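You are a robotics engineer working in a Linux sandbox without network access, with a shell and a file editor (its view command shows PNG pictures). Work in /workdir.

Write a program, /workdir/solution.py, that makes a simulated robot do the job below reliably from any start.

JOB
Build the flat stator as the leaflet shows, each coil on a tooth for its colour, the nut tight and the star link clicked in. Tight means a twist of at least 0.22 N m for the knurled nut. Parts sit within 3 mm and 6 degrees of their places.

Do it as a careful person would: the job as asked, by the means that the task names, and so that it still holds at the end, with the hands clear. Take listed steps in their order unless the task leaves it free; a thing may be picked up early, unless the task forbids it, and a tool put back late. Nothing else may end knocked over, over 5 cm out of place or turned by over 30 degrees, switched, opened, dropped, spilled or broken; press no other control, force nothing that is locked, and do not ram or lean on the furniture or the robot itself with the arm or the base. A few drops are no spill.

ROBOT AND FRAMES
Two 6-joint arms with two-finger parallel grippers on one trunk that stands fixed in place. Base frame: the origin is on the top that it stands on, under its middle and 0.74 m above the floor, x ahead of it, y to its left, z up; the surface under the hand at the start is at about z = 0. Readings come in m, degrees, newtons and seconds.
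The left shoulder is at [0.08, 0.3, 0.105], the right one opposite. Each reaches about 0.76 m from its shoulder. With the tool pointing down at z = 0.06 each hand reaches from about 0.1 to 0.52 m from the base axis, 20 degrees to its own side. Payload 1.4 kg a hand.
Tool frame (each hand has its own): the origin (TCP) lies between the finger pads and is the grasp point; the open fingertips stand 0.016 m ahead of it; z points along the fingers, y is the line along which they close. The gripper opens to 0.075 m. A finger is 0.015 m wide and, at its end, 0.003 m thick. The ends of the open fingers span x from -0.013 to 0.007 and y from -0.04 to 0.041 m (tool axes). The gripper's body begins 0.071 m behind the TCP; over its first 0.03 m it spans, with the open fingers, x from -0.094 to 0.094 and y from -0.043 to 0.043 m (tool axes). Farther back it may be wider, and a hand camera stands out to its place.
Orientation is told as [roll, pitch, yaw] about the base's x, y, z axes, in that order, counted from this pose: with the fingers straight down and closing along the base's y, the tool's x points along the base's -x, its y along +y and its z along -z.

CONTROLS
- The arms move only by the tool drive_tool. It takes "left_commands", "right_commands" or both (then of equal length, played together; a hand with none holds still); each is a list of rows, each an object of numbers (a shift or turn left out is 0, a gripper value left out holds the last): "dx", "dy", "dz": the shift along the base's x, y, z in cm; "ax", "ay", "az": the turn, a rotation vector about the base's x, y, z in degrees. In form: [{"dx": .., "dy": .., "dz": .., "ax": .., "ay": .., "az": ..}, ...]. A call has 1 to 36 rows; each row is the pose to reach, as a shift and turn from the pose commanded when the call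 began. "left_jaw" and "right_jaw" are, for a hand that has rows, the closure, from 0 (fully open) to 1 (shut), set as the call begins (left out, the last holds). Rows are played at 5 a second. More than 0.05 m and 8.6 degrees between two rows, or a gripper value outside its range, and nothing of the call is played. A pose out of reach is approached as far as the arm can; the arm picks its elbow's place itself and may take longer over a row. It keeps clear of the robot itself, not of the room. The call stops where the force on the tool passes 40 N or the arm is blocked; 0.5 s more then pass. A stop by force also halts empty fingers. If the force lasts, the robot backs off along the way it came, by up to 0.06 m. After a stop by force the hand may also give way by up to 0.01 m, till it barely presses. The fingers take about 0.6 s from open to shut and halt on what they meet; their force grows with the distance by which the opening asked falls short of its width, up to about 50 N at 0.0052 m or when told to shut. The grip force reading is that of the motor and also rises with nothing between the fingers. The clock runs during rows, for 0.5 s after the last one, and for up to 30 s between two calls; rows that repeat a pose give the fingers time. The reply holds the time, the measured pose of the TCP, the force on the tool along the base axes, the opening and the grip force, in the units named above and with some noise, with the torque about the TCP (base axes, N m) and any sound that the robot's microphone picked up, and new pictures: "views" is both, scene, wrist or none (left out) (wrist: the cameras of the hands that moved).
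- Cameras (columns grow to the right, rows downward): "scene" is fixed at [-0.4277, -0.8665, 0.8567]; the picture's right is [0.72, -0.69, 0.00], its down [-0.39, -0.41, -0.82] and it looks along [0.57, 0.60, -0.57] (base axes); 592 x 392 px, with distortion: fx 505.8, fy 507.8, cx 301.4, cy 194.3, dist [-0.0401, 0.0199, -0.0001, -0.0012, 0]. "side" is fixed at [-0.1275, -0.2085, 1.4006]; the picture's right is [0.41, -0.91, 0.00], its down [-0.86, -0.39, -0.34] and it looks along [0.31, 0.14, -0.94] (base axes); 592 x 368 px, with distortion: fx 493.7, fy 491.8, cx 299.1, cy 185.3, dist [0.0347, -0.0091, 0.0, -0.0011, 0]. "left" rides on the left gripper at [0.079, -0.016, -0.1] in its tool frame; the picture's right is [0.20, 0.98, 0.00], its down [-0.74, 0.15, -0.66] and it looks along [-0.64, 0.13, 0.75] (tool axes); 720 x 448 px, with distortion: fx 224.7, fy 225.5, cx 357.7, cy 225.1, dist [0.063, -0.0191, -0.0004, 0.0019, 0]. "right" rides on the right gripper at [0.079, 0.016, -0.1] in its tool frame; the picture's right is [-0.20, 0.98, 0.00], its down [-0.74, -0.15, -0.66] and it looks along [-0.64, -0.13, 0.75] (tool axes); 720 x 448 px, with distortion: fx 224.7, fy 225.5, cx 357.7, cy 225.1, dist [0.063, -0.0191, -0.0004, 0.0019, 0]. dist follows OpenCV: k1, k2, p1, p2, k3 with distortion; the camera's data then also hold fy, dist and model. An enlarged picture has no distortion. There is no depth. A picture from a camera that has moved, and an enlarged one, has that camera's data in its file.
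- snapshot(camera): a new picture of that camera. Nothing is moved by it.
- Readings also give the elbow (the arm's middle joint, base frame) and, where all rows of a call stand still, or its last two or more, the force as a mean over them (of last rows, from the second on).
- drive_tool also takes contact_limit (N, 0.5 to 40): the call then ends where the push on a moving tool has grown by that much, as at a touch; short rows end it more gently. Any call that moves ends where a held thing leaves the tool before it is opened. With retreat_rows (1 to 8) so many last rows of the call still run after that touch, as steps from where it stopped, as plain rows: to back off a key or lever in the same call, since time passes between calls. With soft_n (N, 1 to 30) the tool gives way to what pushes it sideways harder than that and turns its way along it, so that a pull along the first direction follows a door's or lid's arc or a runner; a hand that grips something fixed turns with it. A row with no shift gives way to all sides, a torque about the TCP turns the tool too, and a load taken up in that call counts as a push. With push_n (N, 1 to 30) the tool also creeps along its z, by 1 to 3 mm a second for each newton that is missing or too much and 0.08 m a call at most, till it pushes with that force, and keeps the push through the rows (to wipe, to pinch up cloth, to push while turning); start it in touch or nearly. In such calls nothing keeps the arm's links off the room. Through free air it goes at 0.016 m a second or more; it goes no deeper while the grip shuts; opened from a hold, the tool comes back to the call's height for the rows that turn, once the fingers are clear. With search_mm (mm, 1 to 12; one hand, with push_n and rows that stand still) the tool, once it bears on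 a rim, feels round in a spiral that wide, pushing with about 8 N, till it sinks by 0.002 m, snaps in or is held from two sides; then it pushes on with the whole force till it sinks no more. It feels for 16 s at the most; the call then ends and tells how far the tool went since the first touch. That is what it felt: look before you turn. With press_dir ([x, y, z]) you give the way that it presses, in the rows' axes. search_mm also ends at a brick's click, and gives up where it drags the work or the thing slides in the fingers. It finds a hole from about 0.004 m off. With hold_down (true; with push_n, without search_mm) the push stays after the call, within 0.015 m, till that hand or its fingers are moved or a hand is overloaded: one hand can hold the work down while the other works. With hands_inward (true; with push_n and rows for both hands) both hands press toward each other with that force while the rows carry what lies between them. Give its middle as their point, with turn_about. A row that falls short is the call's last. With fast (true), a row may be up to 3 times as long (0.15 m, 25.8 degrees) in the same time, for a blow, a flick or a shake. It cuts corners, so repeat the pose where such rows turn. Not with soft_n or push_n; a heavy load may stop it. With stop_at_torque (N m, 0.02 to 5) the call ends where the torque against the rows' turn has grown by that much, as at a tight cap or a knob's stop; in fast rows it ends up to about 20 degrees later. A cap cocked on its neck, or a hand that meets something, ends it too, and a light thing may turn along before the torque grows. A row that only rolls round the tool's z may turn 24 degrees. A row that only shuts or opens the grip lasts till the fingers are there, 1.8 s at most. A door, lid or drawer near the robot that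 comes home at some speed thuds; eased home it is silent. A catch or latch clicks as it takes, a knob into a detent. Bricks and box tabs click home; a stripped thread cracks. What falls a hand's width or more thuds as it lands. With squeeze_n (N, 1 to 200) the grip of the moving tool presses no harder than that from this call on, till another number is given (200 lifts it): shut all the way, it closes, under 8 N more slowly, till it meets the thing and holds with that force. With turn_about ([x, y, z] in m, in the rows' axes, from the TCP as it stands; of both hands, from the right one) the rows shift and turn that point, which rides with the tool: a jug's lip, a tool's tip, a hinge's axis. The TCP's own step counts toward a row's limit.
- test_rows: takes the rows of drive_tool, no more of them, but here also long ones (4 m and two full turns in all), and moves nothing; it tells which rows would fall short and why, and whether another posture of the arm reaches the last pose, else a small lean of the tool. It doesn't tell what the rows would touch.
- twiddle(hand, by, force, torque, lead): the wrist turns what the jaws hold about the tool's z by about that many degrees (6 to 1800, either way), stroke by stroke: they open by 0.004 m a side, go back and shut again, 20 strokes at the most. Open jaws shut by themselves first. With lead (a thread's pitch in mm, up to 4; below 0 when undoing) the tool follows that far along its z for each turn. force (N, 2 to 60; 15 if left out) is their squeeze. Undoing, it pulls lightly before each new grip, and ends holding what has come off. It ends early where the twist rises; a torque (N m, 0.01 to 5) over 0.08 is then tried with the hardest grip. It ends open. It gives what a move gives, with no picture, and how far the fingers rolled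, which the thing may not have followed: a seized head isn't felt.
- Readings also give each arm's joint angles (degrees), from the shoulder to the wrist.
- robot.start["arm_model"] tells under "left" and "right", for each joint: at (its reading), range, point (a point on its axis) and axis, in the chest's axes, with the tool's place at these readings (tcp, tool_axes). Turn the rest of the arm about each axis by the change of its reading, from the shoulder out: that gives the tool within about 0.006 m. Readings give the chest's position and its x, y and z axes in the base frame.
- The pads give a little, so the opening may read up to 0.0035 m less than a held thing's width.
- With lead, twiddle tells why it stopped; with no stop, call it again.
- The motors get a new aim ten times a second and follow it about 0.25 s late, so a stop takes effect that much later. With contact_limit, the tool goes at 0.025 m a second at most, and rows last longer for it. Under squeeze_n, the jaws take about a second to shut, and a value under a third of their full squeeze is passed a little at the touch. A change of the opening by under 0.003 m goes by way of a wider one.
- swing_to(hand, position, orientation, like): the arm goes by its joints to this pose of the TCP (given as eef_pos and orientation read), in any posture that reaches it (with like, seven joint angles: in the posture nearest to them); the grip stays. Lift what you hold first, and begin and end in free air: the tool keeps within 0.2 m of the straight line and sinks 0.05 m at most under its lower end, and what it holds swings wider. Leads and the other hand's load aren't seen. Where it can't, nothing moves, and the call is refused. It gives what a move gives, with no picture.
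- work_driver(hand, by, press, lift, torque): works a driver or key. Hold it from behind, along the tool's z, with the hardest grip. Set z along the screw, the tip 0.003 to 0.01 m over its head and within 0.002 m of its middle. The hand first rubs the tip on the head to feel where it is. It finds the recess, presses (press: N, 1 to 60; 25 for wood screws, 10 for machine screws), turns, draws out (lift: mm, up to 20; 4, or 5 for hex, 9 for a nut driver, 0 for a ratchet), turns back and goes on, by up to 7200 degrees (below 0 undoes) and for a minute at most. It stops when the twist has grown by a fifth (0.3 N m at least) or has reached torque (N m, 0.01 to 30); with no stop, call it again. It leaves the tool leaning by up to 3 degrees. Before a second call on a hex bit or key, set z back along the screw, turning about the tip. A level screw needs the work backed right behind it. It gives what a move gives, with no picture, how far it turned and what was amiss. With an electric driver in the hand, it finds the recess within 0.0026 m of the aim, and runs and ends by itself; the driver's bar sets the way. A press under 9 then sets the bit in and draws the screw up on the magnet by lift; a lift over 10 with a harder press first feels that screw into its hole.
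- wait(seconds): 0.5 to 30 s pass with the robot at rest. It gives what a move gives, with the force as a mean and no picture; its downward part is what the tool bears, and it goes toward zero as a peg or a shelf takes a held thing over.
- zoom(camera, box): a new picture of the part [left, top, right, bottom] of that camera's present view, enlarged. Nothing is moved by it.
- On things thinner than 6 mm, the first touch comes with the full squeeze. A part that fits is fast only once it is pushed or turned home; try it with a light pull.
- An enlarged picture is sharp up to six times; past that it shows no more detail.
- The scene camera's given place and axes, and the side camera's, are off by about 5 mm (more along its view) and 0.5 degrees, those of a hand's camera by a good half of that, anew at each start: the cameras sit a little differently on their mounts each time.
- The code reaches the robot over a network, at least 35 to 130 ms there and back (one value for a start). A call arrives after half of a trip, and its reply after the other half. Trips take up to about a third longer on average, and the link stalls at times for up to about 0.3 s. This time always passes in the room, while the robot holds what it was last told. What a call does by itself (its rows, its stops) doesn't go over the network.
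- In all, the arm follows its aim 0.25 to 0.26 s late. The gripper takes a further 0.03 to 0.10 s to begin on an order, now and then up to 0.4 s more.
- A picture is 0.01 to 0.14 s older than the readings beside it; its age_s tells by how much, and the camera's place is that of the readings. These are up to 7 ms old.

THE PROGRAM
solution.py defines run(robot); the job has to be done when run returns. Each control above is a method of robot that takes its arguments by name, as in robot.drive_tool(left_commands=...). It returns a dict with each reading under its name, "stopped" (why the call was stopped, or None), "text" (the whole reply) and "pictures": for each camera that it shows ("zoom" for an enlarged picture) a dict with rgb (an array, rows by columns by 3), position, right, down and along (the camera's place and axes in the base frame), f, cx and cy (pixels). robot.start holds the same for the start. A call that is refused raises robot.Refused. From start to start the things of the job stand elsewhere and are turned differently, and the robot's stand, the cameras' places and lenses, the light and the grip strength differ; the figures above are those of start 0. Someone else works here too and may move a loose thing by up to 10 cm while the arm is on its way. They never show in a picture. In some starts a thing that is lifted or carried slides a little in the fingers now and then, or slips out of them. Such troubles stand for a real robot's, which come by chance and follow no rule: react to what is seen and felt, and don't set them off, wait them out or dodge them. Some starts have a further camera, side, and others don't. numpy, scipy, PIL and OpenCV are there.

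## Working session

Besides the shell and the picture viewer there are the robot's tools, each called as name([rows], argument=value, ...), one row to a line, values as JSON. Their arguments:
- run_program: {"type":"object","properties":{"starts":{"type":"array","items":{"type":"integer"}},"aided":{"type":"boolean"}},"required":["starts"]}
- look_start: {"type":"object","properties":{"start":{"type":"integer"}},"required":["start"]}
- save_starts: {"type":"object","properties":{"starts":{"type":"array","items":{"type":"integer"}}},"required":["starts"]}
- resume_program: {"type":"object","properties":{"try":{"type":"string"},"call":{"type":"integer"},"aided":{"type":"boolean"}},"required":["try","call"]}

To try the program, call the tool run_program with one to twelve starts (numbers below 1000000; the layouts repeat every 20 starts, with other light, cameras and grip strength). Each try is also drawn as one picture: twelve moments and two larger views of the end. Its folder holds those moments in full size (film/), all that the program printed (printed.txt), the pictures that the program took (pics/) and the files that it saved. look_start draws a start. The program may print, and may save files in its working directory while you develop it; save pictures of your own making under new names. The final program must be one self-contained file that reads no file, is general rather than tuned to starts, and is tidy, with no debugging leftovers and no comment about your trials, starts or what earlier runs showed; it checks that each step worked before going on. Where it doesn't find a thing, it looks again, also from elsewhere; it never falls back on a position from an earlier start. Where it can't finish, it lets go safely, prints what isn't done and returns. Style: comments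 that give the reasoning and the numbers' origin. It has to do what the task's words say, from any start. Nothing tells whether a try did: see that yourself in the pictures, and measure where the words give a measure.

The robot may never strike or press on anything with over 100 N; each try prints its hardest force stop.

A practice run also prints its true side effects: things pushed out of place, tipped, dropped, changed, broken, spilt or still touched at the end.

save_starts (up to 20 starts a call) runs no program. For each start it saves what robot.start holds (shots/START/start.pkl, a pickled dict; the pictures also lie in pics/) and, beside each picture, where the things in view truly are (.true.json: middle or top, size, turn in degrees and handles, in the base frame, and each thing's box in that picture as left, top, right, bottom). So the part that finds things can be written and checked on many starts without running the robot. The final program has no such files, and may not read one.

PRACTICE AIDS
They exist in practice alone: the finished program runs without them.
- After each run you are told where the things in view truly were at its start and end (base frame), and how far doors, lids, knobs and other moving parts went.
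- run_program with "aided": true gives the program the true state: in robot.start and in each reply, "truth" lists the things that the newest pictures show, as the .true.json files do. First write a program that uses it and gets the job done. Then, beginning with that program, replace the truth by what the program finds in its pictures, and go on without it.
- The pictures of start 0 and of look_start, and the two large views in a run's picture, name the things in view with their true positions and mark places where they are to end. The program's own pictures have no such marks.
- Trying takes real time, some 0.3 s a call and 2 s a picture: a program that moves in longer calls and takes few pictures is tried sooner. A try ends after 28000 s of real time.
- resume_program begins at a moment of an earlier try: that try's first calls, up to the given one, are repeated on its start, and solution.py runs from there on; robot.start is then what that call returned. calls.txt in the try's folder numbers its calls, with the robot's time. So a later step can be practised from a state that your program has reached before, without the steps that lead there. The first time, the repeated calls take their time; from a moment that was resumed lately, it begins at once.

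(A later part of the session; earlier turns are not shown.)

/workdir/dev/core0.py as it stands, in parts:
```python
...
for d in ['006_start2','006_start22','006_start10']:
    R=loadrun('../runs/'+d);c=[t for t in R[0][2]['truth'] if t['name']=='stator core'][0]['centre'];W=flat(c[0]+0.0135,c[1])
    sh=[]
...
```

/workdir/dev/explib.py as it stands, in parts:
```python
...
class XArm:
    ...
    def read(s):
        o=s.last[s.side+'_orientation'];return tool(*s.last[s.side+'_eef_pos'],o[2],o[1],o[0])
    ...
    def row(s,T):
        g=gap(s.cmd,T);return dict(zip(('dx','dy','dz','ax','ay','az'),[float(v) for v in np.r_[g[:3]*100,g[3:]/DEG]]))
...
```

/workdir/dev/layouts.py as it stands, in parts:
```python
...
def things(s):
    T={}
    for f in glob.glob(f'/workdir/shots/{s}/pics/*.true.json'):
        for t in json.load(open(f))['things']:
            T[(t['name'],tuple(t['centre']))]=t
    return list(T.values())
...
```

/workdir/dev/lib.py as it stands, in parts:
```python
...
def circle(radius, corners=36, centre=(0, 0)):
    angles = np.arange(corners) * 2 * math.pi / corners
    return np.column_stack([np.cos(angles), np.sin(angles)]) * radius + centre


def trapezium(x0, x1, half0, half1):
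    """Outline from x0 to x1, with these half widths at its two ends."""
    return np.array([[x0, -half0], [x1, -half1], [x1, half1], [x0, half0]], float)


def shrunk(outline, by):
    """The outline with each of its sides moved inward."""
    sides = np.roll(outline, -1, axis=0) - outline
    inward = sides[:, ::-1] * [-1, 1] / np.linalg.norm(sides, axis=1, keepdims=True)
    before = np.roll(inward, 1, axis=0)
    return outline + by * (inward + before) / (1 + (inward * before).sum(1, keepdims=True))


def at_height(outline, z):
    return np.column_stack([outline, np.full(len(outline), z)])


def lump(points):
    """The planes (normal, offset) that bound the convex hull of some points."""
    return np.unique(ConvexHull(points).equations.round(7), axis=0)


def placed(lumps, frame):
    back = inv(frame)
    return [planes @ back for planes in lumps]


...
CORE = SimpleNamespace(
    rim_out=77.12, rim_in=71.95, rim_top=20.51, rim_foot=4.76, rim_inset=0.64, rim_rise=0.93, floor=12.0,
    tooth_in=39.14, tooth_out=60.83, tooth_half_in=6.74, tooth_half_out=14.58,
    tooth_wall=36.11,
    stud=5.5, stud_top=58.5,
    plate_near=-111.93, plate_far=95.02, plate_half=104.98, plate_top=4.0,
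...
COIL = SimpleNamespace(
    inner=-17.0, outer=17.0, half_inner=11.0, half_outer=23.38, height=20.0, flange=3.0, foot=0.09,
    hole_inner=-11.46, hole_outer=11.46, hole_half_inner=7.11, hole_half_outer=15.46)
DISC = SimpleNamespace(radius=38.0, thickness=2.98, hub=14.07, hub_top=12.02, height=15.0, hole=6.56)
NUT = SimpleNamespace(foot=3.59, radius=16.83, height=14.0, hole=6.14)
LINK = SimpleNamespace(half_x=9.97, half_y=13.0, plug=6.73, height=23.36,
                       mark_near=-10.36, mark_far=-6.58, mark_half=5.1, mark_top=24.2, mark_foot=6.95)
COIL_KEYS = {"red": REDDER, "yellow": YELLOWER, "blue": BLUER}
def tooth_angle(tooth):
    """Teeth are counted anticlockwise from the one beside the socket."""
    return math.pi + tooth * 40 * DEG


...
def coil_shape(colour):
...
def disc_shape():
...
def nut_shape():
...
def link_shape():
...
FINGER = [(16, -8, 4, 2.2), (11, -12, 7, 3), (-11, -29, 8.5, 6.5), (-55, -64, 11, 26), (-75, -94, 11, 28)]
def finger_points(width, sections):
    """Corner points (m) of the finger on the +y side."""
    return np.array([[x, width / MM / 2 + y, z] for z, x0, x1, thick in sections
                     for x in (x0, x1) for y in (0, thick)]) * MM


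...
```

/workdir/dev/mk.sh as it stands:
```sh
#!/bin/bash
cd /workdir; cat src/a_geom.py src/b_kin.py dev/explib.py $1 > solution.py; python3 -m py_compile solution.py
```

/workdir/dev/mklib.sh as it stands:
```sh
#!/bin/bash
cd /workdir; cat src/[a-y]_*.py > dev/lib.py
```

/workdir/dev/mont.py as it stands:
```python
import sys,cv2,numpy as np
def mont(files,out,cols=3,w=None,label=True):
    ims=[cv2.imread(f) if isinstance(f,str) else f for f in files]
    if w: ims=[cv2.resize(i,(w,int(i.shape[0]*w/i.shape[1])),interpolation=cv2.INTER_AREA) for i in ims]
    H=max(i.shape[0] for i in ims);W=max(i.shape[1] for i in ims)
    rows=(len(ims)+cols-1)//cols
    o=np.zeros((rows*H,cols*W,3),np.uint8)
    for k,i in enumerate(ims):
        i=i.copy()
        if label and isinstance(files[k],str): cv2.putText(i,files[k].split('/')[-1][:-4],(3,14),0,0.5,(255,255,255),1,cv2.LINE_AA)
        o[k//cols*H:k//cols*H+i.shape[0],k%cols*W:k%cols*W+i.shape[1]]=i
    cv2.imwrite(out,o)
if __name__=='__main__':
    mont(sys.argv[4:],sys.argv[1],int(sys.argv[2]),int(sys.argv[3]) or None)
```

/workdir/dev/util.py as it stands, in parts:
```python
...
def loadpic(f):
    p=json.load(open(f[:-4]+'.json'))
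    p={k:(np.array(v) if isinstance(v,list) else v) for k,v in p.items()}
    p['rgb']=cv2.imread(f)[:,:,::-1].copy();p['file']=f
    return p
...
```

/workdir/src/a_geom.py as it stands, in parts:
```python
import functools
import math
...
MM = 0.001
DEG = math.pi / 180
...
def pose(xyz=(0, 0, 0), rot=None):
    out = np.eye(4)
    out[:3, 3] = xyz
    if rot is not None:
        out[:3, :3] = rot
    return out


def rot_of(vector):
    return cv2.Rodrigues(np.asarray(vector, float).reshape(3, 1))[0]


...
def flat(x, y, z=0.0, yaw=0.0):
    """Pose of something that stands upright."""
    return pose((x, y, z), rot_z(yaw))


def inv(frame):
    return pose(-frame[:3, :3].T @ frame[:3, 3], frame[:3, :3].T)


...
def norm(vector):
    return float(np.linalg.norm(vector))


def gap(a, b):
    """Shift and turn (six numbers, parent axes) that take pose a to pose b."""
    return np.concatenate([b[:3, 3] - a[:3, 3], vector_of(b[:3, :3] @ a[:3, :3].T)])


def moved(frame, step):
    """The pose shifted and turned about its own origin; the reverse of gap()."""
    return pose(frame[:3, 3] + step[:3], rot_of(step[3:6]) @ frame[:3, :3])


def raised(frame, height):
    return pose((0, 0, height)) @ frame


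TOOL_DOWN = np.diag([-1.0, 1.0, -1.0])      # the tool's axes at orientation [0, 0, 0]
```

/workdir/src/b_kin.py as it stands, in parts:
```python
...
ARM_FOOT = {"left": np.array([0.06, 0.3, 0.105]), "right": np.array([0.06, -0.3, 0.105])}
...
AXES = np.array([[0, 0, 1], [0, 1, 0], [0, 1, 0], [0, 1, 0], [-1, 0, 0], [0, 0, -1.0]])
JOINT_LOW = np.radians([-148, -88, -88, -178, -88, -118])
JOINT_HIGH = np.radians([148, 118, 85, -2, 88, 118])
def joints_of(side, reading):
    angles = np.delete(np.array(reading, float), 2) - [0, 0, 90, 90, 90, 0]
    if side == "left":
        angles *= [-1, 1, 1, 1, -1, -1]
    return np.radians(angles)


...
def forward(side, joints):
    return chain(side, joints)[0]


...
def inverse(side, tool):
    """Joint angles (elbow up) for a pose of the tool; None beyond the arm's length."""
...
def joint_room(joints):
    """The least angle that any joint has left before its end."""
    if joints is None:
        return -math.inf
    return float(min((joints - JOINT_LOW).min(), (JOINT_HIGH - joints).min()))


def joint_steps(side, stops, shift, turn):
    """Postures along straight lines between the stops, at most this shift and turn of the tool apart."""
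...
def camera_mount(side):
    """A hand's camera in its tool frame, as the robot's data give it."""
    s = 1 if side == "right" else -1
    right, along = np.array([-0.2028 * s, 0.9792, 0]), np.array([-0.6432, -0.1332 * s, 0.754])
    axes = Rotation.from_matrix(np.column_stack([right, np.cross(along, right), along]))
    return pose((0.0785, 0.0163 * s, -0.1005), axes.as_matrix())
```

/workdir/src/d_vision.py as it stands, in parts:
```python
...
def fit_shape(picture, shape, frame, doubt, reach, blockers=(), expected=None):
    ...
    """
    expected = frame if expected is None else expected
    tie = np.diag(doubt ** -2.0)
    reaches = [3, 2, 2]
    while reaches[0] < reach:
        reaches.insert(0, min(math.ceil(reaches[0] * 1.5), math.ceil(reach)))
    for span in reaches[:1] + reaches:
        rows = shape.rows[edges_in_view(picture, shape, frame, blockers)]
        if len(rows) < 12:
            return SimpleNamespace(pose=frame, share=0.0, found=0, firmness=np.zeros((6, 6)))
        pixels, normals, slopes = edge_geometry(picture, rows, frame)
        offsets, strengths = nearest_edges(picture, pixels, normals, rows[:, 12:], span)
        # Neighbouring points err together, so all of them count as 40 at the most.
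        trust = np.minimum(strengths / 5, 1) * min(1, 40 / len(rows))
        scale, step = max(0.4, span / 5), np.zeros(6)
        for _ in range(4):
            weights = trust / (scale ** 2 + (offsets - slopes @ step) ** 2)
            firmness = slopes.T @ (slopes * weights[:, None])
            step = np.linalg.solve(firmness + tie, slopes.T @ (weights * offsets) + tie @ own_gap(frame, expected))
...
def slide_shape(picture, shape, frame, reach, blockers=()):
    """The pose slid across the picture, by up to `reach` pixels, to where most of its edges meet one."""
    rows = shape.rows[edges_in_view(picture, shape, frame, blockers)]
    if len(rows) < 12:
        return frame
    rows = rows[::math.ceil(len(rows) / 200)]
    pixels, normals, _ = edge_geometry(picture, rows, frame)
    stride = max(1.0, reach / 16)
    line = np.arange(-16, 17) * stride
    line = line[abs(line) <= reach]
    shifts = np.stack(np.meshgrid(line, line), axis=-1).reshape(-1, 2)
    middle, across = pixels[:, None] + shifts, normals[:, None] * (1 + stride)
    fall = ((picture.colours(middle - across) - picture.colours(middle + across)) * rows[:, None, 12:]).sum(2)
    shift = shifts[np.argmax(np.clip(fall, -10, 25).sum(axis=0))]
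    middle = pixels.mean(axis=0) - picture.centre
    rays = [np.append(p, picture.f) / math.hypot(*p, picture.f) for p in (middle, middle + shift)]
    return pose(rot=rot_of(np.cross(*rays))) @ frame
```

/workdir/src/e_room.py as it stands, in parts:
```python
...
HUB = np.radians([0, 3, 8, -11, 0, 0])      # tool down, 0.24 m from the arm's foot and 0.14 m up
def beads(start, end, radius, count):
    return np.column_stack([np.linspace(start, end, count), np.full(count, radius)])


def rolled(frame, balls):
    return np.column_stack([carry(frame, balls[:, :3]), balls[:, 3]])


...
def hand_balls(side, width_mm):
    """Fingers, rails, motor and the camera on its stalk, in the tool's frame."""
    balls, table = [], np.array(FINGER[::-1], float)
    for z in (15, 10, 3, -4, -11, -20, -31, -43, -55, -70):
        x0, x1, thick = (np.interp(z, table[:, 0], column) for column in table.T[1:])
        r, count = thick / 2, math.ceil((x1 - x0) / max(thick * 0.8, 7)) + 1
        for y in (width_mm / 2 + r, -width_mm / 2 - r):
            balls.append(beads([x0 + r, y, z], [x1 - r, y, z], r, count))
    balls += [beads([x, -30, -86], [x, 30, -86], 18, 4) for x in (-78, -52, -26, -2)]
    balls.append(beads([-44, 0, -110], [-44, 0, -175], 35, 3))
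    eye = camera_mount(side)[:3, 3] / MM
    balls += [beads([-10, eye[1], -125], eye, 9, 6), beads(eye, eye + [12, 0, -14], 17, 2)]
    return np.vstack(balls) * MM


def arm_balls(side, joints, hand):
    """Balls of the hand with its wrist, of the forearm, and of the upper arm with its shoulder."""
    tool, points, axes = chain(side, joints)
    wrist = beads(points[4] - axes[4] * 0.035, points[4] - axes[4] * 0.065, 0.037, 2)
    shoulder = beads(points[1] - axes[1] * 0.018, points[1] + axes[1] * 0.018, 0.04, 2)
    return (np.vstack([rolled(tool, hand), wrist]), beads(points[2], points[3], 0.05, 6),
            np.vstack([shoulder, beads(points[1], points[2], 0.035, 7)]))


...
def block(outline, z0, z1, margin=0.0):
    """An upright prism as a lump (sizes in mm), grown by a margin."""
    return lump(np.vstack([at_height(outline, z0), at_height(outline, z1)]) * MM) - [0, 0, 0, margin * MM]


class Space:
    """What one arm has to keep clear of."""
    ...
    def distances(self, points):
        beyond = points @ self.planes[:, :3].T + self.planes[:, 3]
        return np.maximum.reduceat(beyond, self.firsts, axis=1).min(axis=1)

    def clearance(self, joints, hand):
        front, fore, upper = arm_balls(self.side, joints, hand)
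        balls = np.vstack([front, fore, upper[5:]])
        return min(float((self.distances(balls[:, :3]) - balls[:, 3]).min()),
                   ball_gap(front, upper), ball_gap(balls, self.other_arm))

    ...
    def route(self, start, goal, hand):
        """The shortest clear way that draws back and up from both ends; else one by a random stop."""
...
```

View /workdir/dev/m.png

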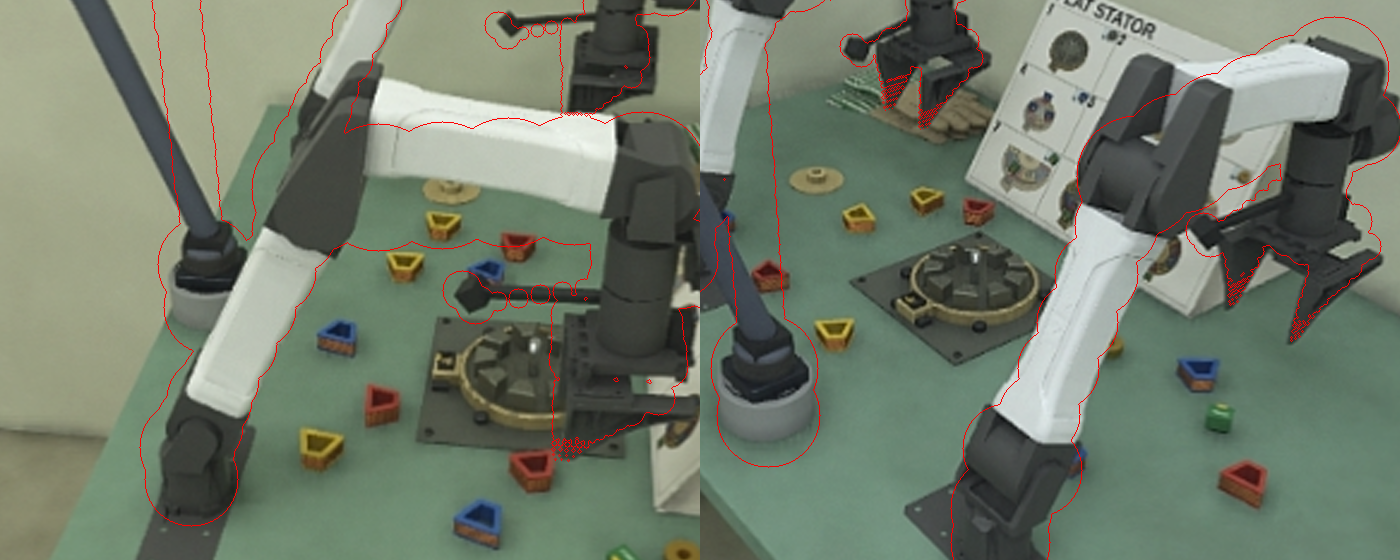

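```bash
cd /workdir && python3 - <<'E'
p='src/e_room.py';s=open(p).read()
s=s.replace('''    return (np.vstack([rolled(tool, hand), wrist]), beads(points[2], points[3], 0.05, 6),
            np.vstack([shoulder, beads(points[1], points[2], 0.035, 7)]))''','''    span = points[3] - points[2]
    kink = points[2] + 0.2 * (span + np.cross(span, axes[2]))
    return (np.vstack([rolled(tool, hand), wrist]),
            np.vstack([beads(points[2], kink, 0.055, 2), beads(kink, points[3], 0.042, 6)]),
            np.vstack([shoulder, beads(points[1], points[2], 0.035, 7)]))''')
s=s.replace("balls = np.vstack([front, fore, upper[5:]])","balls = np.vstack([front, fore])")
s=s.replace("beads([-10, eye[1], -125], eye, 9, 6), beads(eye, eye + [12, 0, -14], 17, 2)","beads([-10, eye[1], -115], eye + [0, 0, -12], 10, 7), beads(eye, eye + [10, 0, -12], 17, 2)")
open(p,'w').write(s)
p='src/b_kin.py';s=open(p).read()
s=s.replace("JOINT_LOW = np.radians([-148, -88, -88, -178, -88, -118])","JOINT_LOW = np.radians([-148, -88, -63, -178, -88, -118])       # the elbow is kept 13 degrees from straight")
open(p,'w').write(s)
E
cat > src/f_arm.py <<'E'


# ------------------------------------------------------------------ an arm

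OPEN = 0.075
LAG = np.radians([0.07, 0.15, 0.18, 0.22, 0.27, 0.3])       # how far friction holds each joint behind its aim


class Setback(Exception):
    """A step did not work. The job looks again and goes on from what it finds."""


class Arm:
    """Works in true poses: the joints' offsets, once measured, stand between these and the robot's."""

    def __init__(self, robot, side):
        self.robot, self.side = robot, side
        self.offsets, self.mount = np.zeros(6), camera_mount(side)
        self.load, self.held = None, None       # the part in the fingers, and its pose in the tool's frame
        self.note(robot.start)
        self.command = self.reading

    def note(self, reply):
        own = {key.split("_", 1)[1]: value for key, value in reply.items() if key.startswith(self.side + "_")}
        turn = Rotation.from_euler("xyz", own["orientation"], degrees=True).as_matrix()
        self.reading = pose(own["eef_pos"], turn @ TOOL_DOWN)
        self.angles = joints_of(self.side, own["joint angles"])
        self.width, self.force, self.torque = own["width"], np.array(own["force"]), np.array(own["ft_torque"])
        self.text = reply.get("text", "")

    def tool_with(self, offsets):
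        # The pose is read more finely than the angles, so these only give the correction.
        return self.reading @ inv(forward(self.side, self.angles)) @ forward(self.side, self.angles + offsets)

    @property
    def joints(self):
        return self.angles + self.offsets

    @property
    def tool(self):
        return self.tool_with(self.offsets)

    @property
    def camera(self):
        return self.tool @ self.mount

    def posture(self, tool, spare=0.0):
        """True joint angles for a pose, if every joint has this much of its range to spare."""
        joints = inverse(self.side, tool)
        return joints if self.room(joints) > spare else None

    def room(self, joints):
        return -math.inf if joints is None else min(joint_room(joints), joint_room(joints - self.offsets))

    def balls(self, width=None):
        balls = hand_balls(self.side, round(max(self.width, width or 0) / MM))
        return balls if self.load is None else np.vstack([balls, rolled(self.held, self.load.kind.balls)])

    def play(self, orders, width=None, **options):
        """Drive through poses as the robot counts them. False if it stopped on the way."""
        if width is not None:
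            options[self.side + "_jaw"] = float(np.clip(1 - width / OPEN, 0, 1))
        for first in range(0, len(orders), 36):
            some = orders[first:first + 36]
            steps = [gap(self.command, order) * np.repeat([100, 1 / DEG], 3) for order in some]
            rows = [dict(zip(("dx", "dy", "dz", "ax", "ay", "az"), step.tolist())) for step in steps]
            reply = self.robot.drive_tool(**{self.side + "_commands": rows}, **options)
            self.note(reply)
            if reply["stopped"] or "out of reach" in self.text or "now the measured" in self.text:
                self.command = self.reading
                return False
            self.command = some[-1]
        return True

    def travel(self, stops, width=None):
        """Through free air by the joints. Each stop's row is doubled, or the lagging arm would cut the corner."""
        way = []
        for leg in zip(stops, stops[1:]):
            way += joint_steps(self.side, leg, 0.03, 8 * DEG)[1:] + [leg[1]]
        if not self.play([forward(self.side, joints - self.offsets) for joints in way], width):
            raise Setback(f"the {self.side} arm was stopped on its way")

    def follow(self, path, width=None, **options):
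        """Closely along true poses. Each joint is aimed a little past its goal, to make up for its friction."""
        here, order = inverse(self.side, self.tool), inverse(self.side, self.command)
        way = [self.posture(tool) for tool in path]
        if here is None or order is None or any(joints is None for joints in way):
            raise Setback(f"the {self.side} arm does not reach that far")
        lead, orders = np.clip(order + self.offsets - here, -2.5 * LAG, 2.5 * LAG), []
        for joints in way:
            change, here = joints - here, joints
            lead = np.where(lead * change > 0, lead, np.clip(change, -LAG, LAG))
            orders.append(forward(self.side, joints - self.offsets + lead))
        return self.play(orders, width, **options)

    def glide(self, goal, pace=0.008, width=None, **options):
        """In a straight line, `pace` metres a row."""
        start = self.tool
        step = gap(start, goal)
        count = int(max(norm(step[:3]) / pace, norm(step[3:]) / (6 * DEG))) + 1
        return self.follow([moved(start, step * (i + 1) / count) for i in range(count)], width, **options)

    def jaws(self, width, **options):
        self.play([self.command], width, **options)
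E
cat > src/g_plan.py <<'E'


# ------------------------------------------------------- parts and planning

LIFT = 0.034        # clears every loose thing: the gloves, the highest, stand 26 mm
PAD = np.array([-3.0, 0, 12.0]) * MM        # middle of the part of the finger that grips, in the tool's frame


def grips_for(sides, tip_height, pitches, leans):
    """Ways to hold a part. `sides` are (yaw of the tool, width there); the fingertips end at tip_height (mm).

    A pitch turns the hand about its closing line, so the pads stay flat on the
    part. A lean tips that line; the part then rights itself in the fingers,
    which only does for fetching it from far out.
    """
    grips = []
    for (yaw, width), pitch, lean in itertools.product(sides, pitches, leans):
        rot = Rotation.from_euler("yxz", [pitch, lean, yaw], degrees=True).as_matrix() @ TOOL_DOWN
        tips = finger_points(width * MM, FINGER[:2])
        higher_tip = max(((tips * [1, s, 1]) @ rot[2]).min() for s in (1, -1))
        tool = pose([*(-rot @ PAD)[:2], tip_height * MM - higher_tip], rot)
        grips.append(SimpleNamespace(tool=tool, width=width * MM, pitch=pitch, lean=lean,
                                     cost=(pitch / 20) ** 2 + abs(lean) / 2))
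    return sorted(grips, key=lambda grip: grip.cost)


def make_kind(name, shape, tiers, grips, seat_pitches):
    """`tiers` are the (outline, top) of the prisms that enclose the part, the widest first."""
    outline, height = tiers[0][0], tiers[-1][1] * MM
    corners = at_height(shrunk(outline, 2), 2)
    balls = np.vstack([beads(a, b, 2, math.ceil(norm(b - a) / 12) + 1)[1:]
                       for a, b in zip(corners, np.roll(corners, 1, axis=0))]) * MM
    return SimpleNamespace(name=name, shape=shape, balls=balls, height=height, round=len(outline) > 4,
                           radius=np.linalg.norm(outline, axis=1).max() * MM,
                           bulk=[block(tier, 0, top, 1) for tier, top in tiers], grips=grips,
                           seat_grips=[grip for grip in grips if grip.pitch in seat_pitches and not grip.lean])


def make_kinds():
    kinds, pitches, leans, round_yaws = {}, (0, -10, 10, -20, 20, -30, 30, -38), (0, -10, 10), range(0, 360, 20)
    # A coil's only parallel sides are its two ends, so the fingers close along its x.
    grips = grips_for([(90, 34), (-90, 34)], 11, pitches, leans)
    outline = trapezium(COIL.inner, COIL.outer, COIL.half_inner, COIL.half_outer)
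    for colour in COIL_KEYS:
        kinds[colour] = make_kind(colour + " coil", coil_shape(colour), [(outline, COIL.height)], grips, (0, -10, -20))
    grips = grips_for([(yaw, 2 * DISC.hub) for yaw in round_yaws], 5, (0, -15, 15, -30), (0,))
    tiers = [(circle(DISC.radius, 16), DISC.thickness), (circle(DISC.hub, 8), DISC.height)]
    kinds["disc"] = make_kind("clamp disc", disc_shape(), tiers, grips, (0, -15))
    grips = grips_for([(yaw, 2 * NUT.radius) for yaw in round_yaws], 3, (0, -15, 15, -30), (0,))
    kinds["nut"] = make_kind("knurled nut", nut_shape(), [(circle(NUT.radius, 12), NUT.height)], grips, (0,))
    sides = [(yaw, 2 * (LINK.half_x if yaw % 180 else LINK.half_y)) for yaw in (0, 90, 180, 270)]
    outline = trapezium(-LINK.half_x, LINK.half_x, LINK.half_y, LINK.half_y)
    kinds["link"] = make_kind("star link", link_shape(), [(outline, LINK.height)],
                              grips_for(sides, 11, pitches, leans), (0,))
    return kinds


KINDS = make_kinds()
LEAFLET = SimpleNamespace(half=210, top=265, top_back=150, foot_back=193)       # an A3 sheet, 30 degrees from upright
BENCH = trapezium(-413, 387, 600, 600)      # from the stud; walls stand at its far and its left edge
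FLOOR = np.array([[0, 0, 1.0, 0]])
ROBOT_BULK = [block(circle(52, 12), 0, 100, 8), block(circle(25, 8), 0, 700, 15)] + [
    block(circle(40, 12, foot[:2] / MM), 0, 100, 3) for foot in ARM_FOOT.values()]
CORE_BULK = [block(trapezium(CORE.plate_near, CORE.plate_far, CORE.plate_half, CORE.plate_half), 0, 7, 1),
             block(circle(95, 16), 0, 21, 1), block(circle(72, 16), 0, 37, 1),
             block(trapezium(-105, -75, 30, 30), 0, CORE.socket_top, 1), block(circle(7, 8), 0, CORE.stud_top, 1)]
WALLS = [np.array([[-1.0, 0, 0, (BENCH[2, 0] - 15) * MM]]), np.array([[0, -1.0, 0, (BENCH[2, 1] - 15) * MM]])]


def leaflet_bulk(half_mm, margin):
    side = [(0, 0), (LEAFLET.top_back, LEAFLET.top), (LEAFLET.foot_back, 0)]
    return lump(np.array([[x, y, z] for x, z in side for y in (-half_mm, half_mm)]) * MM) - [0, 0, 0, margin]


class Part:
    def __init__(self, kind, frame):
        self.kind, self.pose = kind, frame
        self.seat = None        # its pose in the core's frame, once it is built in


class Bench:
    """What is known of the bench, and the choice of arm, grip and way."""

    def __init__(self, arms):
        self.arms, self.parts = arms, []
        self.core, self.leaflet = None, None

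    def other(self, arm):
        return self.arms[1 - self.arms.index(arm)]

    def lumps(self, without=None):
        lumps = list(ROBOT_BULK)
        if self.core is not None:
            lumps += placed(CORE_BULK + WALLS, self.core)
        if self.leaflet is not None:
            lumps += placed([leaflet_bulk(LEAFLET.half, 0.008)], self.leaflet)
        elif self.core is not None:     # until it is found, as near behind the core's plate as it could stand
            lumps += placed([leaflet_bulk(320, 0.0)], self.core @ flat(CORE.plate_far * MM + 0.01, 0))
        for part in self.parts:
            if part is not without and all(arm.load is not part for arm in self.arms):
                lumps += placed(part.kind.bulk, part.pose)
        return lumps

    def space(self, arm, without=None, floor=-0.005, parked=False):
        other = self.other(arm)
        joints = self.parking(other) if parked else other.joints
        return Space(arm.side, self.lumps(without) + [FLOOR - [0, 0, 0, floor]],
                     np.vstack(arm_balls(other.side, joints, other.balls())))

    def parking(self, arm):
        """Drawn in and swung outward, as far as the wall lets it."""
        space = Space(arm.side, self.lumps(), np.array([[0, 0, 9.0, 0.01]]))
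        for swing in (50, 35, 20, 5):
            joints = HUB + [math.copysign(swing * DEG, ARM_FOOT[arm.side][1]), 0, 0, 0, 0, 0]
            balls = np.vstack(arm_balls(arm.side, joints, arm.balls())[:2])
            if (space.distances(balls[:, :3]) - balls[:, 3]).min() > 0.04:
                break
        return joints

    def go(self, arm, joints, width=None):
        """Move an arm through free air. It keeps above anything loose, which someone may have moved."""
        stops = self.space(arm, floor=0.026).route(arm.joints, joints, arm.balls(width))
        if stops is None:
            raise Setback(f"no clear way for the {arm.side} arm")
        arm.travel(stops, width)

    def park(self, arm):
        joints = self.parking(arm)
        if abs(joints - arm.joints).max() > 5 * DEG:
            self.go(arm, joints)

    def reach(self, arm, tool, width=None):
        joints = arm.posture(tool)
        if joints is None:
            raise Setback(f"the {arm.side} arm does not reach that far")
        self.park(self.other(arm))
        self.go(arm, joints, width)

    @staticmethod
    def strain(arm, space, frame, grip, lifts):
        """How awkward it is to hold a part at these heights over a pose; infinite if it can't be done."""
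        tool, hand = frame @ grip.tool, hand_balls(arm.side, round(grip.width / MM) + 12)
        way = [inverse(arm.side, raised(tool, lift)) for lift in lifts]
        room = min(arm.room(joints) for joints in way)
        if room < 3 * DEG:
            return math.inf
        clear = min(space.clearance(joints, hand) for joints in way)
        return math.inf if clear < 0 else grip.cost + 2 * max(0, 1 - room / (12 * DEG)) + 4 * max(0, 1 - clear / 0.006)

    def free_spots(self, part, arms):
        """Places to set a part down between two grips, the handiest for these arms first."""
        spots = np.array([[x, y, 0.003] for x in np.arange(0.08, 0.5, 0.02) for y in np.arange(-0.4, 0.4, 0.02)])
        free = self.space(arms[0], part, floor=-1).distances(spots) - part.kind.radius
        ways = cdist(spots, [part.pose[:3, 3], self.core[:3, 3]]).sum(axis=1)
        spans = cdist(spots[:, :2], [ARM_FOOT[arm.side][:2] for arm in arms])
        costs = np.maximum(0, abs(spans - 0.32) - 0.08).sum(axis=1) + 0.1 * ways - 2 * np.minimum(free, 0.03)
        chosen = []
        for i in np.argsort(costs):
            if len(chosen) < 6 and free[i] > 0.008 and all(norm(spots[i] - spot) > 0.05 for spot in chosen):
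                chosen.append(spots[i])
        return chosen

    def plan(self, part, seats, seating_arms):
        """The next move for a part: straight to one of its seats, or to a free spot for a better grip."""
        spaces = {arm: self.space(arm, part, parked=True) for arm in self.arms}

        def on_bench(arm, grip, frame):
            return self.strain(arm, spaces[arm], frame, grip, (0, LIFT))

        def at_seat(arm, grip, seat):
            # The room's lumps are too coarse for the last 15 mm, where the fingers dip in between the parts.
            return self.strain(arm, spaces[arm], self.core @ seat.pose, grip, (0.015, seat.entry + 0.012))

        def possible(moves):
            return sorted((move for move in moves if move.cost < math.inf), key=lambda move: move.cost)

        picks = possible(Move(on_bench(arm, grip, part.pose), arm, grip, None, None)
                         for arm in self.arms for grip in part.kind.grips)
        puts = possible(Move(at_seat(arm, grip, seat), arm, grip, seat, None)
                        for arm in seating_arms for grip in part.kind.seat_grips for seat in seats)
        moves = possible(put._replace(cost=pick.cost + put.cost) for pick in picks for put in puts
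                         if pick.arm is put.arm and pick.grip is put.grip)[:1]
        for first, second in itertools.product(self.arms, seating_arms):
            firsts = [pick for pick in picks if pick.arm is first][:8]
            seconds = list({id(put.grip): put for put in puts[::-1] if put.arm is second}.values())
            if not firsts or not seconds:
                continue
            least = firsts[0].cost + firsts[0].grip.cost + min(put.cost for put in seconds) + REGRIP_COST
            for spot, yaw in itertools.product(self.free_spots(part, (first, second)), range(0, 360, 30)):
                if moves and moves[0].cost <= least + 0.5:
                    break
                frame = flat(spot[0], spot[1], 0, yaw * DEG)
                downs = possible(pick._replace(cost=pick.cost + on_bench(first, pick.grip, frame)) for pick in firsts)
                if downs:
                    up = min(put.cost + on_bench(second, put.grip, frame) for put in seconds)
                    moves = possible(moves + [downs[0]._replace(cost=downs[0].cost + up + REGRIP_COST, spot=frame)])[:1]
        return moves[0] if moves else None


Move = collections.namedtuple("Move", "cost arm grip seat spot")
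REGRIP_COST = 6     # as much as pitching the hand by 35 degrees at both ends of a move
E
sed -i 's/^import functools/import collections\nimport functools\nimport itertools/' src/a_geom.py
dev/mklib.sh; cd dev; cat > plan0.py <<'E'
from util import *;from lib import *;from layouts import things
import time
class Fake:
    start=pickle.load(open('../shots/0/start.pkl','rb'))
def put(arm,q): arm.angles=q;arm.reading=forward(arm.side,q)
LEN=[]
def trav(s,stops,width=None): LEN.append(len(stops));put(s,stops[-1])
Arm.travel=trav
def seat(T,e): return SimpleNamespace(pose=T,entry=e)
for s in map(int,sys.argv[1:]):
    t0=time.time();rng=np.random.default_rng(s);B=Bench([Arm(Fake,'left'),Arm(Fake,'right')]);cols=list(rng.permutation(list(COIL_KEYS)*3));LEN.clear()
    for t in things(s%20):
        c=t['centre'];n=t['name'];y=t['yaw']*DEG+(rng.uniform(0,7) if s>=20 else 0)
        if n=='stator core': B.core=flat(c[0]+.013,c[1])
        elif n=='leaflet': B.leaflet=flat(c[0],c[1],0,t['yaw']*DEG+math.pi/2)@flat(-.0965,0)
        elif n!='work gloves': B.parts.append(Part(KINDS[cols.pop() if n=='coil' else n.split()[1]],flat(c[0],c[1],0,y)))
    out=[]
    for i,k in enumerate(KINDS):
        if i<3: seats=[seat(flat(0,0,0,tooth_angle(j))@flat(.05,0,.0165),.021) for j in range(i,9,3)]
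        elif k=='link': seats=[seat(flat(-.091,0,.0206),.007)]
        else: seats=[seat(flat(0,0,.0365 if k=='disc' else .0515,y*DEG),.022 if k=='disc' else .007) for y in range(0,360,20)]
        todo=[p for p in B.parts if p.kind is KINDS[k]];n=0
        while todo and n<10:
            n+=1;M=[(B.plan(p,seats,B.arms),p) for p in todo];M=[m for m in M if m[0]]
            if not M: out.append(f'NOPLAN {k} {[p.pose[:2,3] for p in todo]}');break
            m,p=min(M,key=lambda m:m[0].cost);a=m.arm
            try:
                B.reach(a,raised(p.pose@m.grip.tool,LIFT),m.grip.width+.012);a.width=m.grip.width;a.load=p;a.held=inv(m.grip.tool)
                F=B.core@m.seat.pose if m.seat else m.spot
                B.reach(a,raised(F@m.grip.tool,m.seat.entry+.012 if m.seat else LIFT))
            except Setback as e: out.append(f'FAIL {e} {p.pose[:2,3]} {a.load is not None}');F=B.core@m.seat.pose if m.seat else m.spot
            p.pose=F;a.load=None
            if m.seat: todo.remove(p);seats=[x for x in seats if x is not m.seat]
            out.append((a.side[0].upper() if m.seat else a.side[0]+'>')+(f'({m.grip.pitch},{m.grip.lean})' if abs(m.grip.pitch)>20 or m.grip.lean else '')+f'{m.cost:.0f}')
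    print(s,' '.join(out),f'{time.time()-t0:.0f}s',np.bincount(LEN)[2:],flush=True)
E
export OMP_NUM_THREADS=1; (python3 plan0.py 0 1 2 3 4 5 6 7 8 9 > p0.txt 2>&1 &  python3 plan0.py 10 11 12 13 14 15 16 17 18 19 > p1.txt 2>&1; wait); cat p0.txt p1.txt
```

```text
0 R1 R1 l>7 R1 R1 L2 l>8 R2 L1 R1 L3 L1 R1 R0 3s [22 10  5]
1 R2 L2 l>11 L1 R1 L1 R3 L1 L2 r>8 L2 L0 R1 r>(-30,0)10 L0 3s [24 14  2]
2 L1 R1 r>8 R1 L1 L2 R2 R1 R1 l>8 L2 L0 R0 R0 5s [15 14  5]
3 R1 R1 l>8 R1 R1 l>7 R1 r>(30,0)12 R1 L2 R4 l>8 R1 R0 R0 R0 5s [20 20  1]
4 R1 R1 l>7 R1 R1 L3 r>(-30,0)12 R1 R1 R1 R3 l>6 R0 R0 R0 4s [13 21  3]
5 R2 L2 l>10 L1 R1 L1 r>8 L2 L1 L2 L2 L0 R1 R0 3s [17 16  2]
6 L1 L1 l>(30,0)12 L1 L1 L1 l>8 L1 R1 R2 r>8 L1 L0 R0 R1 4s [10 22  2]
7 L1 R2 l>12 L2 L1 R1 R2 L1 R1 R3 L0 R0 r>6 L0 3s [21 16]
8 R2 l>7 R1 r>8 R1 R1 L2 l>10 R2 R1 R3 NOPLAN blue [array([ 0.44, -0.15])] l>6 R0 R0 R0 6s [19 17  1]
9 R1 R2 R3 R1 r>9 R1 NOPLAN yellow [array([ 0.61, -0.33])] R1 R2 L2 l>6 R0 R0 R5 4s [ 6 21  2]
10 L1 L1 l>7 L1 R1 R2 r>7 L1 L1 R6 l>9 L1 L0 L0 R0 5s [13 19  4]
11 R1 R6 l>(0,-10)18 R2 R1 R1 R2 R1 R1 r>7 R1 l>6 R0 R0 R0 4s [11 23  1]
12 R1 L2 l>8 R2 L1 R1 L5 L1 R1 L2 L0 R0 R0 3s [20 14  1]
13 R1 R1 R2 R2 l>7 R1 l>7 R1 R1 R1 L2 l>6 R0 R0 R0 5s [15 17  5]
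14 R1 R1 r>(-30,0)12 R1 R1 R2 R2 R1 R1 L2 l>6 R0 R0 R0 5s [12 17  2]
15 L2 R2 l>8 R2 R1 R2 r>8 R1 R1 L2 R2 l>6 R0 R0 R0 5s [18 19  1]
16 R1 R1 R2 R1 R1 l>7 R1 R1 R1 l>7 R1 l>6 R0 R0 R0 4s [13 22  2]
17 L2 R2 l>7 L1 L1 R1 L2 L1 L2 r>8 L2 L0 L1 R0 4s [20 12  3  1]
18 R1 R1 l>(30,0)12 R1 R2 L2 L3 R1 R1 l>7 R1 R0 R0 R0 3s [16 16  3]
19 R1 L3 r>(-30,0)12 R1 R1 L3 l>7 R1 R1 R1 L2 l>6 R0 R0 R0 4s [17 17  3]
```

```bash
cd /workdir/dev; cat > t.py <<'E'
import sys;sys.argv=sys.argv[:1]
from plan0 import *
for s,xy in ((8,(.438,-.15)),(9,(.614,-.332))):
    B=Bench([Arm(Fake,'left'),Arm(Fake,'right')])
    for t in things(s):
        c=t['centre'];n=t['name'];y=t['yaw']*DEG
        if n=='stator core': B.core=flat(c[0]+.013,c[1])
        elif n=='leaflet': B.leaflet=flat(c[0],c[1],0,t['yaw']*DEG+math.pi/2)@flat(-.0965,0)
        elif tuple(c[:2])==xy: p=Part(KINDS['red'],flat(c[0],c[1],0,y));print(s,t['yaw'])
    a=B.arms[1];sp=B.space(a,p,parked=True)
    for g in grips_for([(90,34),(-90,34)],11,(-45,-38,-30,-20,0,20,30,38),(-20,-10,0,10,20)):
        W=[inverse('right',raised(p.pose@g.tool,l)) for l in (0,.015,LIFT)];h=hand_balls('right',46)
        if a.room(W[0])>0 and sp.clearance(W[0],h)>-.006:
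            b=np.vstack(arm_balls('right',W[0],h)[:2]);i=np.argmin(sp.distances(b[:,:3])-b[:,3])
            print(g.pitch,g.lean,W[0]/DEG,np.array([a.room(w) for w in W])/DEG,round(sp.clearance(W[0],h)/MM,1),h[i]/MM if i<len(h) else i)
E
python3 t.py
```

```text
8 -8.0
0 0 [ 26.42  37.48 -12.94 -24.54   0.   -55.58] [22.54 19.47 15.43] -2.2 [-0.07 24.58 10.    1.58]
0 0 [ 16.38  28.42   1.42 -29.84   0.   114.38] [3.62 3.62 3.62] -2.1 [-11.19 -24.58  10.     1.58]
-20 0 [ 18.82  27.31   2.06 -38.69 -17.77 -61.72] [36.69 33.57 29.55] -2.4 [-0.07 24.58 10.    1.58]
20 0 [ 32.39  52.64 -33.61  -5.76  15.1  -47.85] [ 3.76  0.62 -3.71] -2.2 [ 5.49 24.58 10.    1.58]
20 0 [  8.04  24.5   13.01 -43.26 -19.19 107.02] [10.98 10.98 10.98] -2.8 [-16.05 -25.14   3.     2.14]
-30 0 [ 14.65  24.14   8.3  -44.98 -27.48 -64.27] [42.98 39.84 35.8 ] -2.6 [ 5.41 25.14  3.    2.14]
30 0 [  4.21  24.84  17.39 -49.19 -29.25 104.03] [13.97 13.97 13.97] -3.1 [-10.68 -25.14   3.     2.14]
-38 0 [ 11.29  22.6   12.77 -49.83 -35.53 -66.06] [47.83 44.67 40.63] -3.0 [ 5.41 25.14  3.    2.14]
38 0 [  1.49  26.18  20.22 -53.73 -37.39 101.97] [16.03 16.03 16.03] -3.9 [-25.75 -26.25 -11.     3.25]
0 -10 [ 28.9   29.88   0.72 -38.62   5.98 -53.52] [36.62 33.56 29.6 ] -4.5 [ 0.05 25.14  3.    2.14]
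0 10 [ 24.21  47.32 -28.28 -10.56  -5.31 -58.19] [8.56 5.36 1.04] -4.8 137
0 -10 [ 14.62  37.78 -11.88 -16.66  -3.83 112.31] [5.69 5.69 5.69] -1.7 [ -7.62 -24.18  15.     1.18]
0 10 [ 18.41  20.71  14.26 -43.95   4.43 116.06] [1.94 1.94 1.94] -4.5 [-10.68 -25.14   3.     2.14]
-45 0 [  8.41  21.99  16.3  -54.06 -42.71 -67.39] [45.29 45.29 44.83] -3.0 [ 5.41 25.14  3.    2.14]
-20 -10 [ 21.03  19.76  14.98 -53.19 -12.7  -60.66] [51.19 47.97 43.87] -4.3 [ 0.05 25.14  3.    2.14]
-20 10 [ 16.9   36.63 -11.44 -24.93 -22.27 -63.38] [22.93 19.87 15.85] -2.0 [ 3.42 24.18 15.    1.18]
20 -10 [ 34.62  44.94 -18.86 -19.2   21.23 -44.33] [17.2  14.29 10.42] -3.9 [ 5.41 25.14  3.    2.14]
20 -10 [  6.97  32.75   1.58 -30.05 -21.87 105.91] [12.09 12.09 12.09] -2.0 [ -7.62 -24.18  15.     1.18]
20 10 [  9.28  17.81  24.46 -57.82 -16.15 107.73] [10.27 10.27 10.27] -5.2 [-15.65 -25.69  -4.     2.69]
-30 -10 [ 16.54  16.88  20.69 -59.57 -23.1  -63.6 ] [54.4  54.28 50.1 ] -4.7 [ 5.33 25.69 -4.    2.69]
-30 10 [ 13.02  33.09  -4.37 -31.34 -31.38 -65.56] [29.34 26.3  22.35] -2.2 [ 3.42 24.18 15.    1.18]
30 -10 [ 36.62  54.65 -31.57  -7.1   27.49 -38.77] [ 5.1   2.21 -1.7 ] -2.9 [ 5.49 24.58 10.    1.58]
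30 -10 [  3.48  32.25   7.01 -36.05 -31.33 103.26] [14.74 14.74 14.74] -2.2 [-16.05 -25.14   3.     2.14]
30 10 [  5.04  19.06  27.85 -63.82 -26.95 104.44] [13.56 13.56 13.56] -5.3 [-25.75 -26.25 -11.     3.25]
-38 -10 [ 12.85  15.75  24.6  -64.45 -31.78 -65.64] [52.36 52.36 52.36] -4.8 [ 5.33 25.69 -4.    2.69]
-38 10 [  9.93  31.11   0.81 -36.29 -38.89 -67.07] [34.29 31.27 27.36] -2.4 [ 5.49 24.58 10.    1.58]
38 -10 [  0.99  32.78  10.78 -40.69 -39.01 101.42] [16.58 16.58 16.58] -5.0 137
-45 -10 [  9.68  15.65  27.55 -68.67 -39.53 -67.19] [48.47 48.47 48.47] -4.5 [ 0.08 25.69 -4.    2.69]
-45 10 [  7.3   30.02   5.01 -40.62 -45.6  -68.2 ] [38.62 35.61 31.73] -2.6 [ 5.49 24.58 10.    1.58]
30 -20 [ 38.64  49.13 -19.61 -18.39  33.96 -34.54] [16.39 13.66 10.05] -5.8 [ 5.33 25.69 -4.    2.69]
38 -20 [ 39.54  58.28 -31.93  -6.16  37.91 -28.51] [ 4.16  1.52 -2.05] -5.8 [ 5.33 25.69 -4.    2.69]
9 -104.0
-20 20 [ -9.53  58.01 -45.4  -35.12 -17.08  11.46] [17.6  13.52  6.49] 1.8 [  3.42 -24.18  15.     1.18]
-30 20 [ -8.98  45.07 -19.14 -58.7  -14.56  14.73] [43.86 41.66 38.45] 1.1 [ -2.  36. -55.  13.]
-38 20 [ -8.35  38.69  -4.73 -74.76 -11.98  17.07] [58.27 56.54 54.02] -2.6 [ -2.  36. -55.  13.]
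-45 20 [ -7.64  34.89   5.61 -88.18  -9.33  18.84] [68.61 67.17 65.05] -6.0 [ -2.  36. -55.  13.]
```

```bash
cd /workdir && python3 - <<'E'
p='src/g_plan.py';s=open(p).read()
s=s.replace('''def grips_for(sides, tip_height, pitches, leans):''','''def grips_for(sides, tip_height, pitches, leans, middle=0.0):''')
s=s.replace('''        tool = pose([*(-rot @ PAD)[:2], tip_height * MM - higher_tip], rot)
        grips.append(SimpleNamespace(tool=tool, width=width * MM, pitch=pitch, lean=lean,
                                     cost=(pitch / 20) ** 2 + abs(lean) / 2))
    return sorted(grips, key=lambda grip: grip.cost)''','''        tool = flat(middle * MM, 0) @ pose([*(-rot @ PAD)[:2], tip_height * MM - higher_tip], rot)
        grips.append(SimpleNamespace(tool=tool, width=width * MM, pitch=pitch, square=not (lean or middle),
                                     cost=(pitch / 20) ** 2 + abs(lean) / 2 + middle / 2))
    return grips''')
s=s.replace("grip.pitch in seat_pitches and not grip.lean","grip.pitch in seat_pitches and grip.square")
s=s.replace('''    grips = grips_for([(90, 34), (-90, 34)], 11, pitches, leans)
''','''    # Where there is no room for that, they pinch the wall at its wide end.
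    grips = grips_for([(yaw, COIL.outer - COIL.inner) for yaw in (90, -90)], 11, pitches, leans)
    grips += grips_for([(yaw, COIL.outer - COIL.hole_outer) for yaw in (90, -90)], 12, (0, -15, -30), leans,
                       middle=(COIL.outer + COIL.hole_outer) / 2)
''')
s=s.replace('''             block(circle(95, 16), 0, 21, 1), block(circle(72, 16), 0, 37, 1),
             block(trapezium(-105, -75, 30, 30), 0, CORE.socket_top, 1), block(circle(7, 8), 0, CORE.stud_top, 1)]''','''             block(circle(79, 16), 0, CORE.rim_top, 1), block(circle(72, 16), 0, 37, 1),
             block(trapezium(-55, 62, 77, 73), 0, CORE.rim_top),        # the four posts that hold the core
             block(trapezium(-105, -75, 30, 30), 0, CORE.socket_top, 1), block(circle(7, 8), 0, CORE.stud_top, 1)]''')
s=s.replace("floor=-0.005","floor=-0.002")
open(p,'w').write(s)
E
dev/mklib.sh; cd dev; sed -i 's/{m.grip.lean}/{m.grip.width*1000:.0f}/; s/or m.grip.lean/or not m.grip.square/' plan0.py; export OMP_NUM_THREADS=1; (python3 plan0.py 8 9 $(seq 20 39) > p0.txt 2>&1 &  python3 plan0.py $(seq 40 59) 69 89 109 > p1.txt 2>&1; wait); head -2 p0.txt; cat p0.txt p1.txt | grep -E "NOPLAN|FAIL|Error"
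```

```text
8 R2 l>7 R1 r>8 R1 R1 L2 l>10 R2 R1 R3 R5 l>6 R0 R1 R0 6s [18 18  3]
9 R1 R2 R3 R1 r>9 R1 r>(-30,6)36 R1 R1 R2 L2 l>6 R0 R1 R5 4s [ 7 23  3]
30 L1 R2 NOPLAN red [array([ 0.02, -0.12])] L1 L1 R1 L1 R1 l>9 L1 L0 L1 R0 4s [16 15  1]
39 R1 R2 L3 R1 R2 L3 R1 R1 NOPLAN blue [array([ 0.62, -0.36])] l>6 R0 R1 R0 3s [16 13  2]
44 R2 L2 l>7 R1 R1 R1 NOPLAN yellow [array([ 0.59, -0.44])] R1 L2 r>8 R1 l>6 R0 R1 R0 4s [15 20]
69 R1 R1 r>8 R1 R1 R2 NOPLAN yellow [array([ 0.61, -0.33])] R1 L2 r>8 R1 l>6 R0 R1 R5 4s [15 16  2]
```

```bash
cd /workdir && python3 - <<'E'
p='src/g_plan.py';s=open(p).read()
s=s.replace('''def grips_for(sides, tip_height, pitches, leans, middle=0.0):''','''def grips_for(sides, tip_height, pitches, leans, middle=(0, 0)):''')
s=s.replace('''        tool = flat(middle * MM, 0) @ pose([*(-rot @ PAD)[:2], tip_height * MM - higher_tip], rot)
        grips.append(SimpleNamespace(tool=tool, width=width * MM, pitch=pitch, square=not (lean or middle),
                                     cost=(pitch / 20) ** 2 + abs(lean) / 2 + middle / 2))''','''        tool = pose([*(np.multiply(middle, MM) - (rot @ PAD)[:2]), tip_height * MM - higher_tip], rot)
        grips.append(SimpleNamespace(tool=tool, width=width * MM, pitch=pitch, square=not (lean or any(middle)),
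                                     cost=(pitch / 20) ** 2 + abs(lean) / 2 + 8 * any(middle)))''')
s=s.replace('''    # Where there is no room for that, they pinch the wall at its wide end.
''','''    # Where there is no room for that, they pinch one of its walls.
''')
s=s.replace('''    grips += grips_for([(yaw, COIL.outer - COIL.hole_outer) for yaw in (90, -90)], 12, (0, -15, -30), leans,
                       middle=(COIL.outer + COIL.hole_outer) / 2)
''','''    wall = COIL.outer - COIL.hole_outer
    for yaw, middle in ((90, (14.2, 0)), (20, (-2.1, 13.5)), (-20, (-2.1, -13.5))):
        grips += grips_for([(yaw, wall), (yaw + 180, wall)], 12.5, (-15, -30), leans, middle)
''')
open(p,'w').write(s)
p='src/d_vision.py';s=open(p).read()
s=s.replace('''    """The pose slid across the picture, by up to `reach` pixels, to where most of its edges meet one."""''','''    """The pose slid across the picture, by up to `reach` pixels, to where its edges meet most; and their score."""''')
s=s.replace('''    if len(rows) < 12:
        return frame
''','''    if len(rows) < 12:
        return frame, 0.0
''')
s=s.replace('''    shift = shifts[np.argmax(np.clip(fall, -10, 25).sum(axis=0))]
''','''    scores = np.clip(fall, -10, 25).mean(axis=0)
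    shift = shifts[np.argmax(scores)]
''')
s=s.replace("return pose(rot=rot_of(np.cross(*rays))) @ frame","return pose(rot=rot_of(np.cross(*rays))) @ frame, float(scores.max())")
open(p,'w').write(s)
E
cd dev; cat > t.py <<'E'
from util import *;from lib import *
A=[];G=[]
for s in range(20):
    for side in('left','right'):
        im=loadpic(f'../shots/{s}/pics/000_{side}.png')['rgb'].astype(float);b=np.median(im[:170,180:540].reshape(-1,3),0);g=np.median(im[370:440,320:400].reshape(-1,3),0)
        A.append([*b,np.log(b[0]/b[1]),np.log(b[2]/b[1])]);g=g/b;G.append([g[1],np.log(g[0]/g[1]),np.log(g[2]/g[1])])
print(np.mean(A,0),np.std(A,0),np.min(A,0),np.max(A,0));print(np.mean(G,0),np.std(G,0),np.min(G,0),np.max(G,0))
E
python3 t.py
```

```text
[104.38 123.83  99.83  -0.17  -0.22] [15.05 17.79 16.22  0.04  0.04] [76.   89.   68.   -0.23 -0.28] [139.   162.   139.    -0.07  -0.13]
[0.39 0.17 0.13] [0.03 0.01 0.02] [0.32 0.14 0.09] [0.46 0.2  0.17]
```

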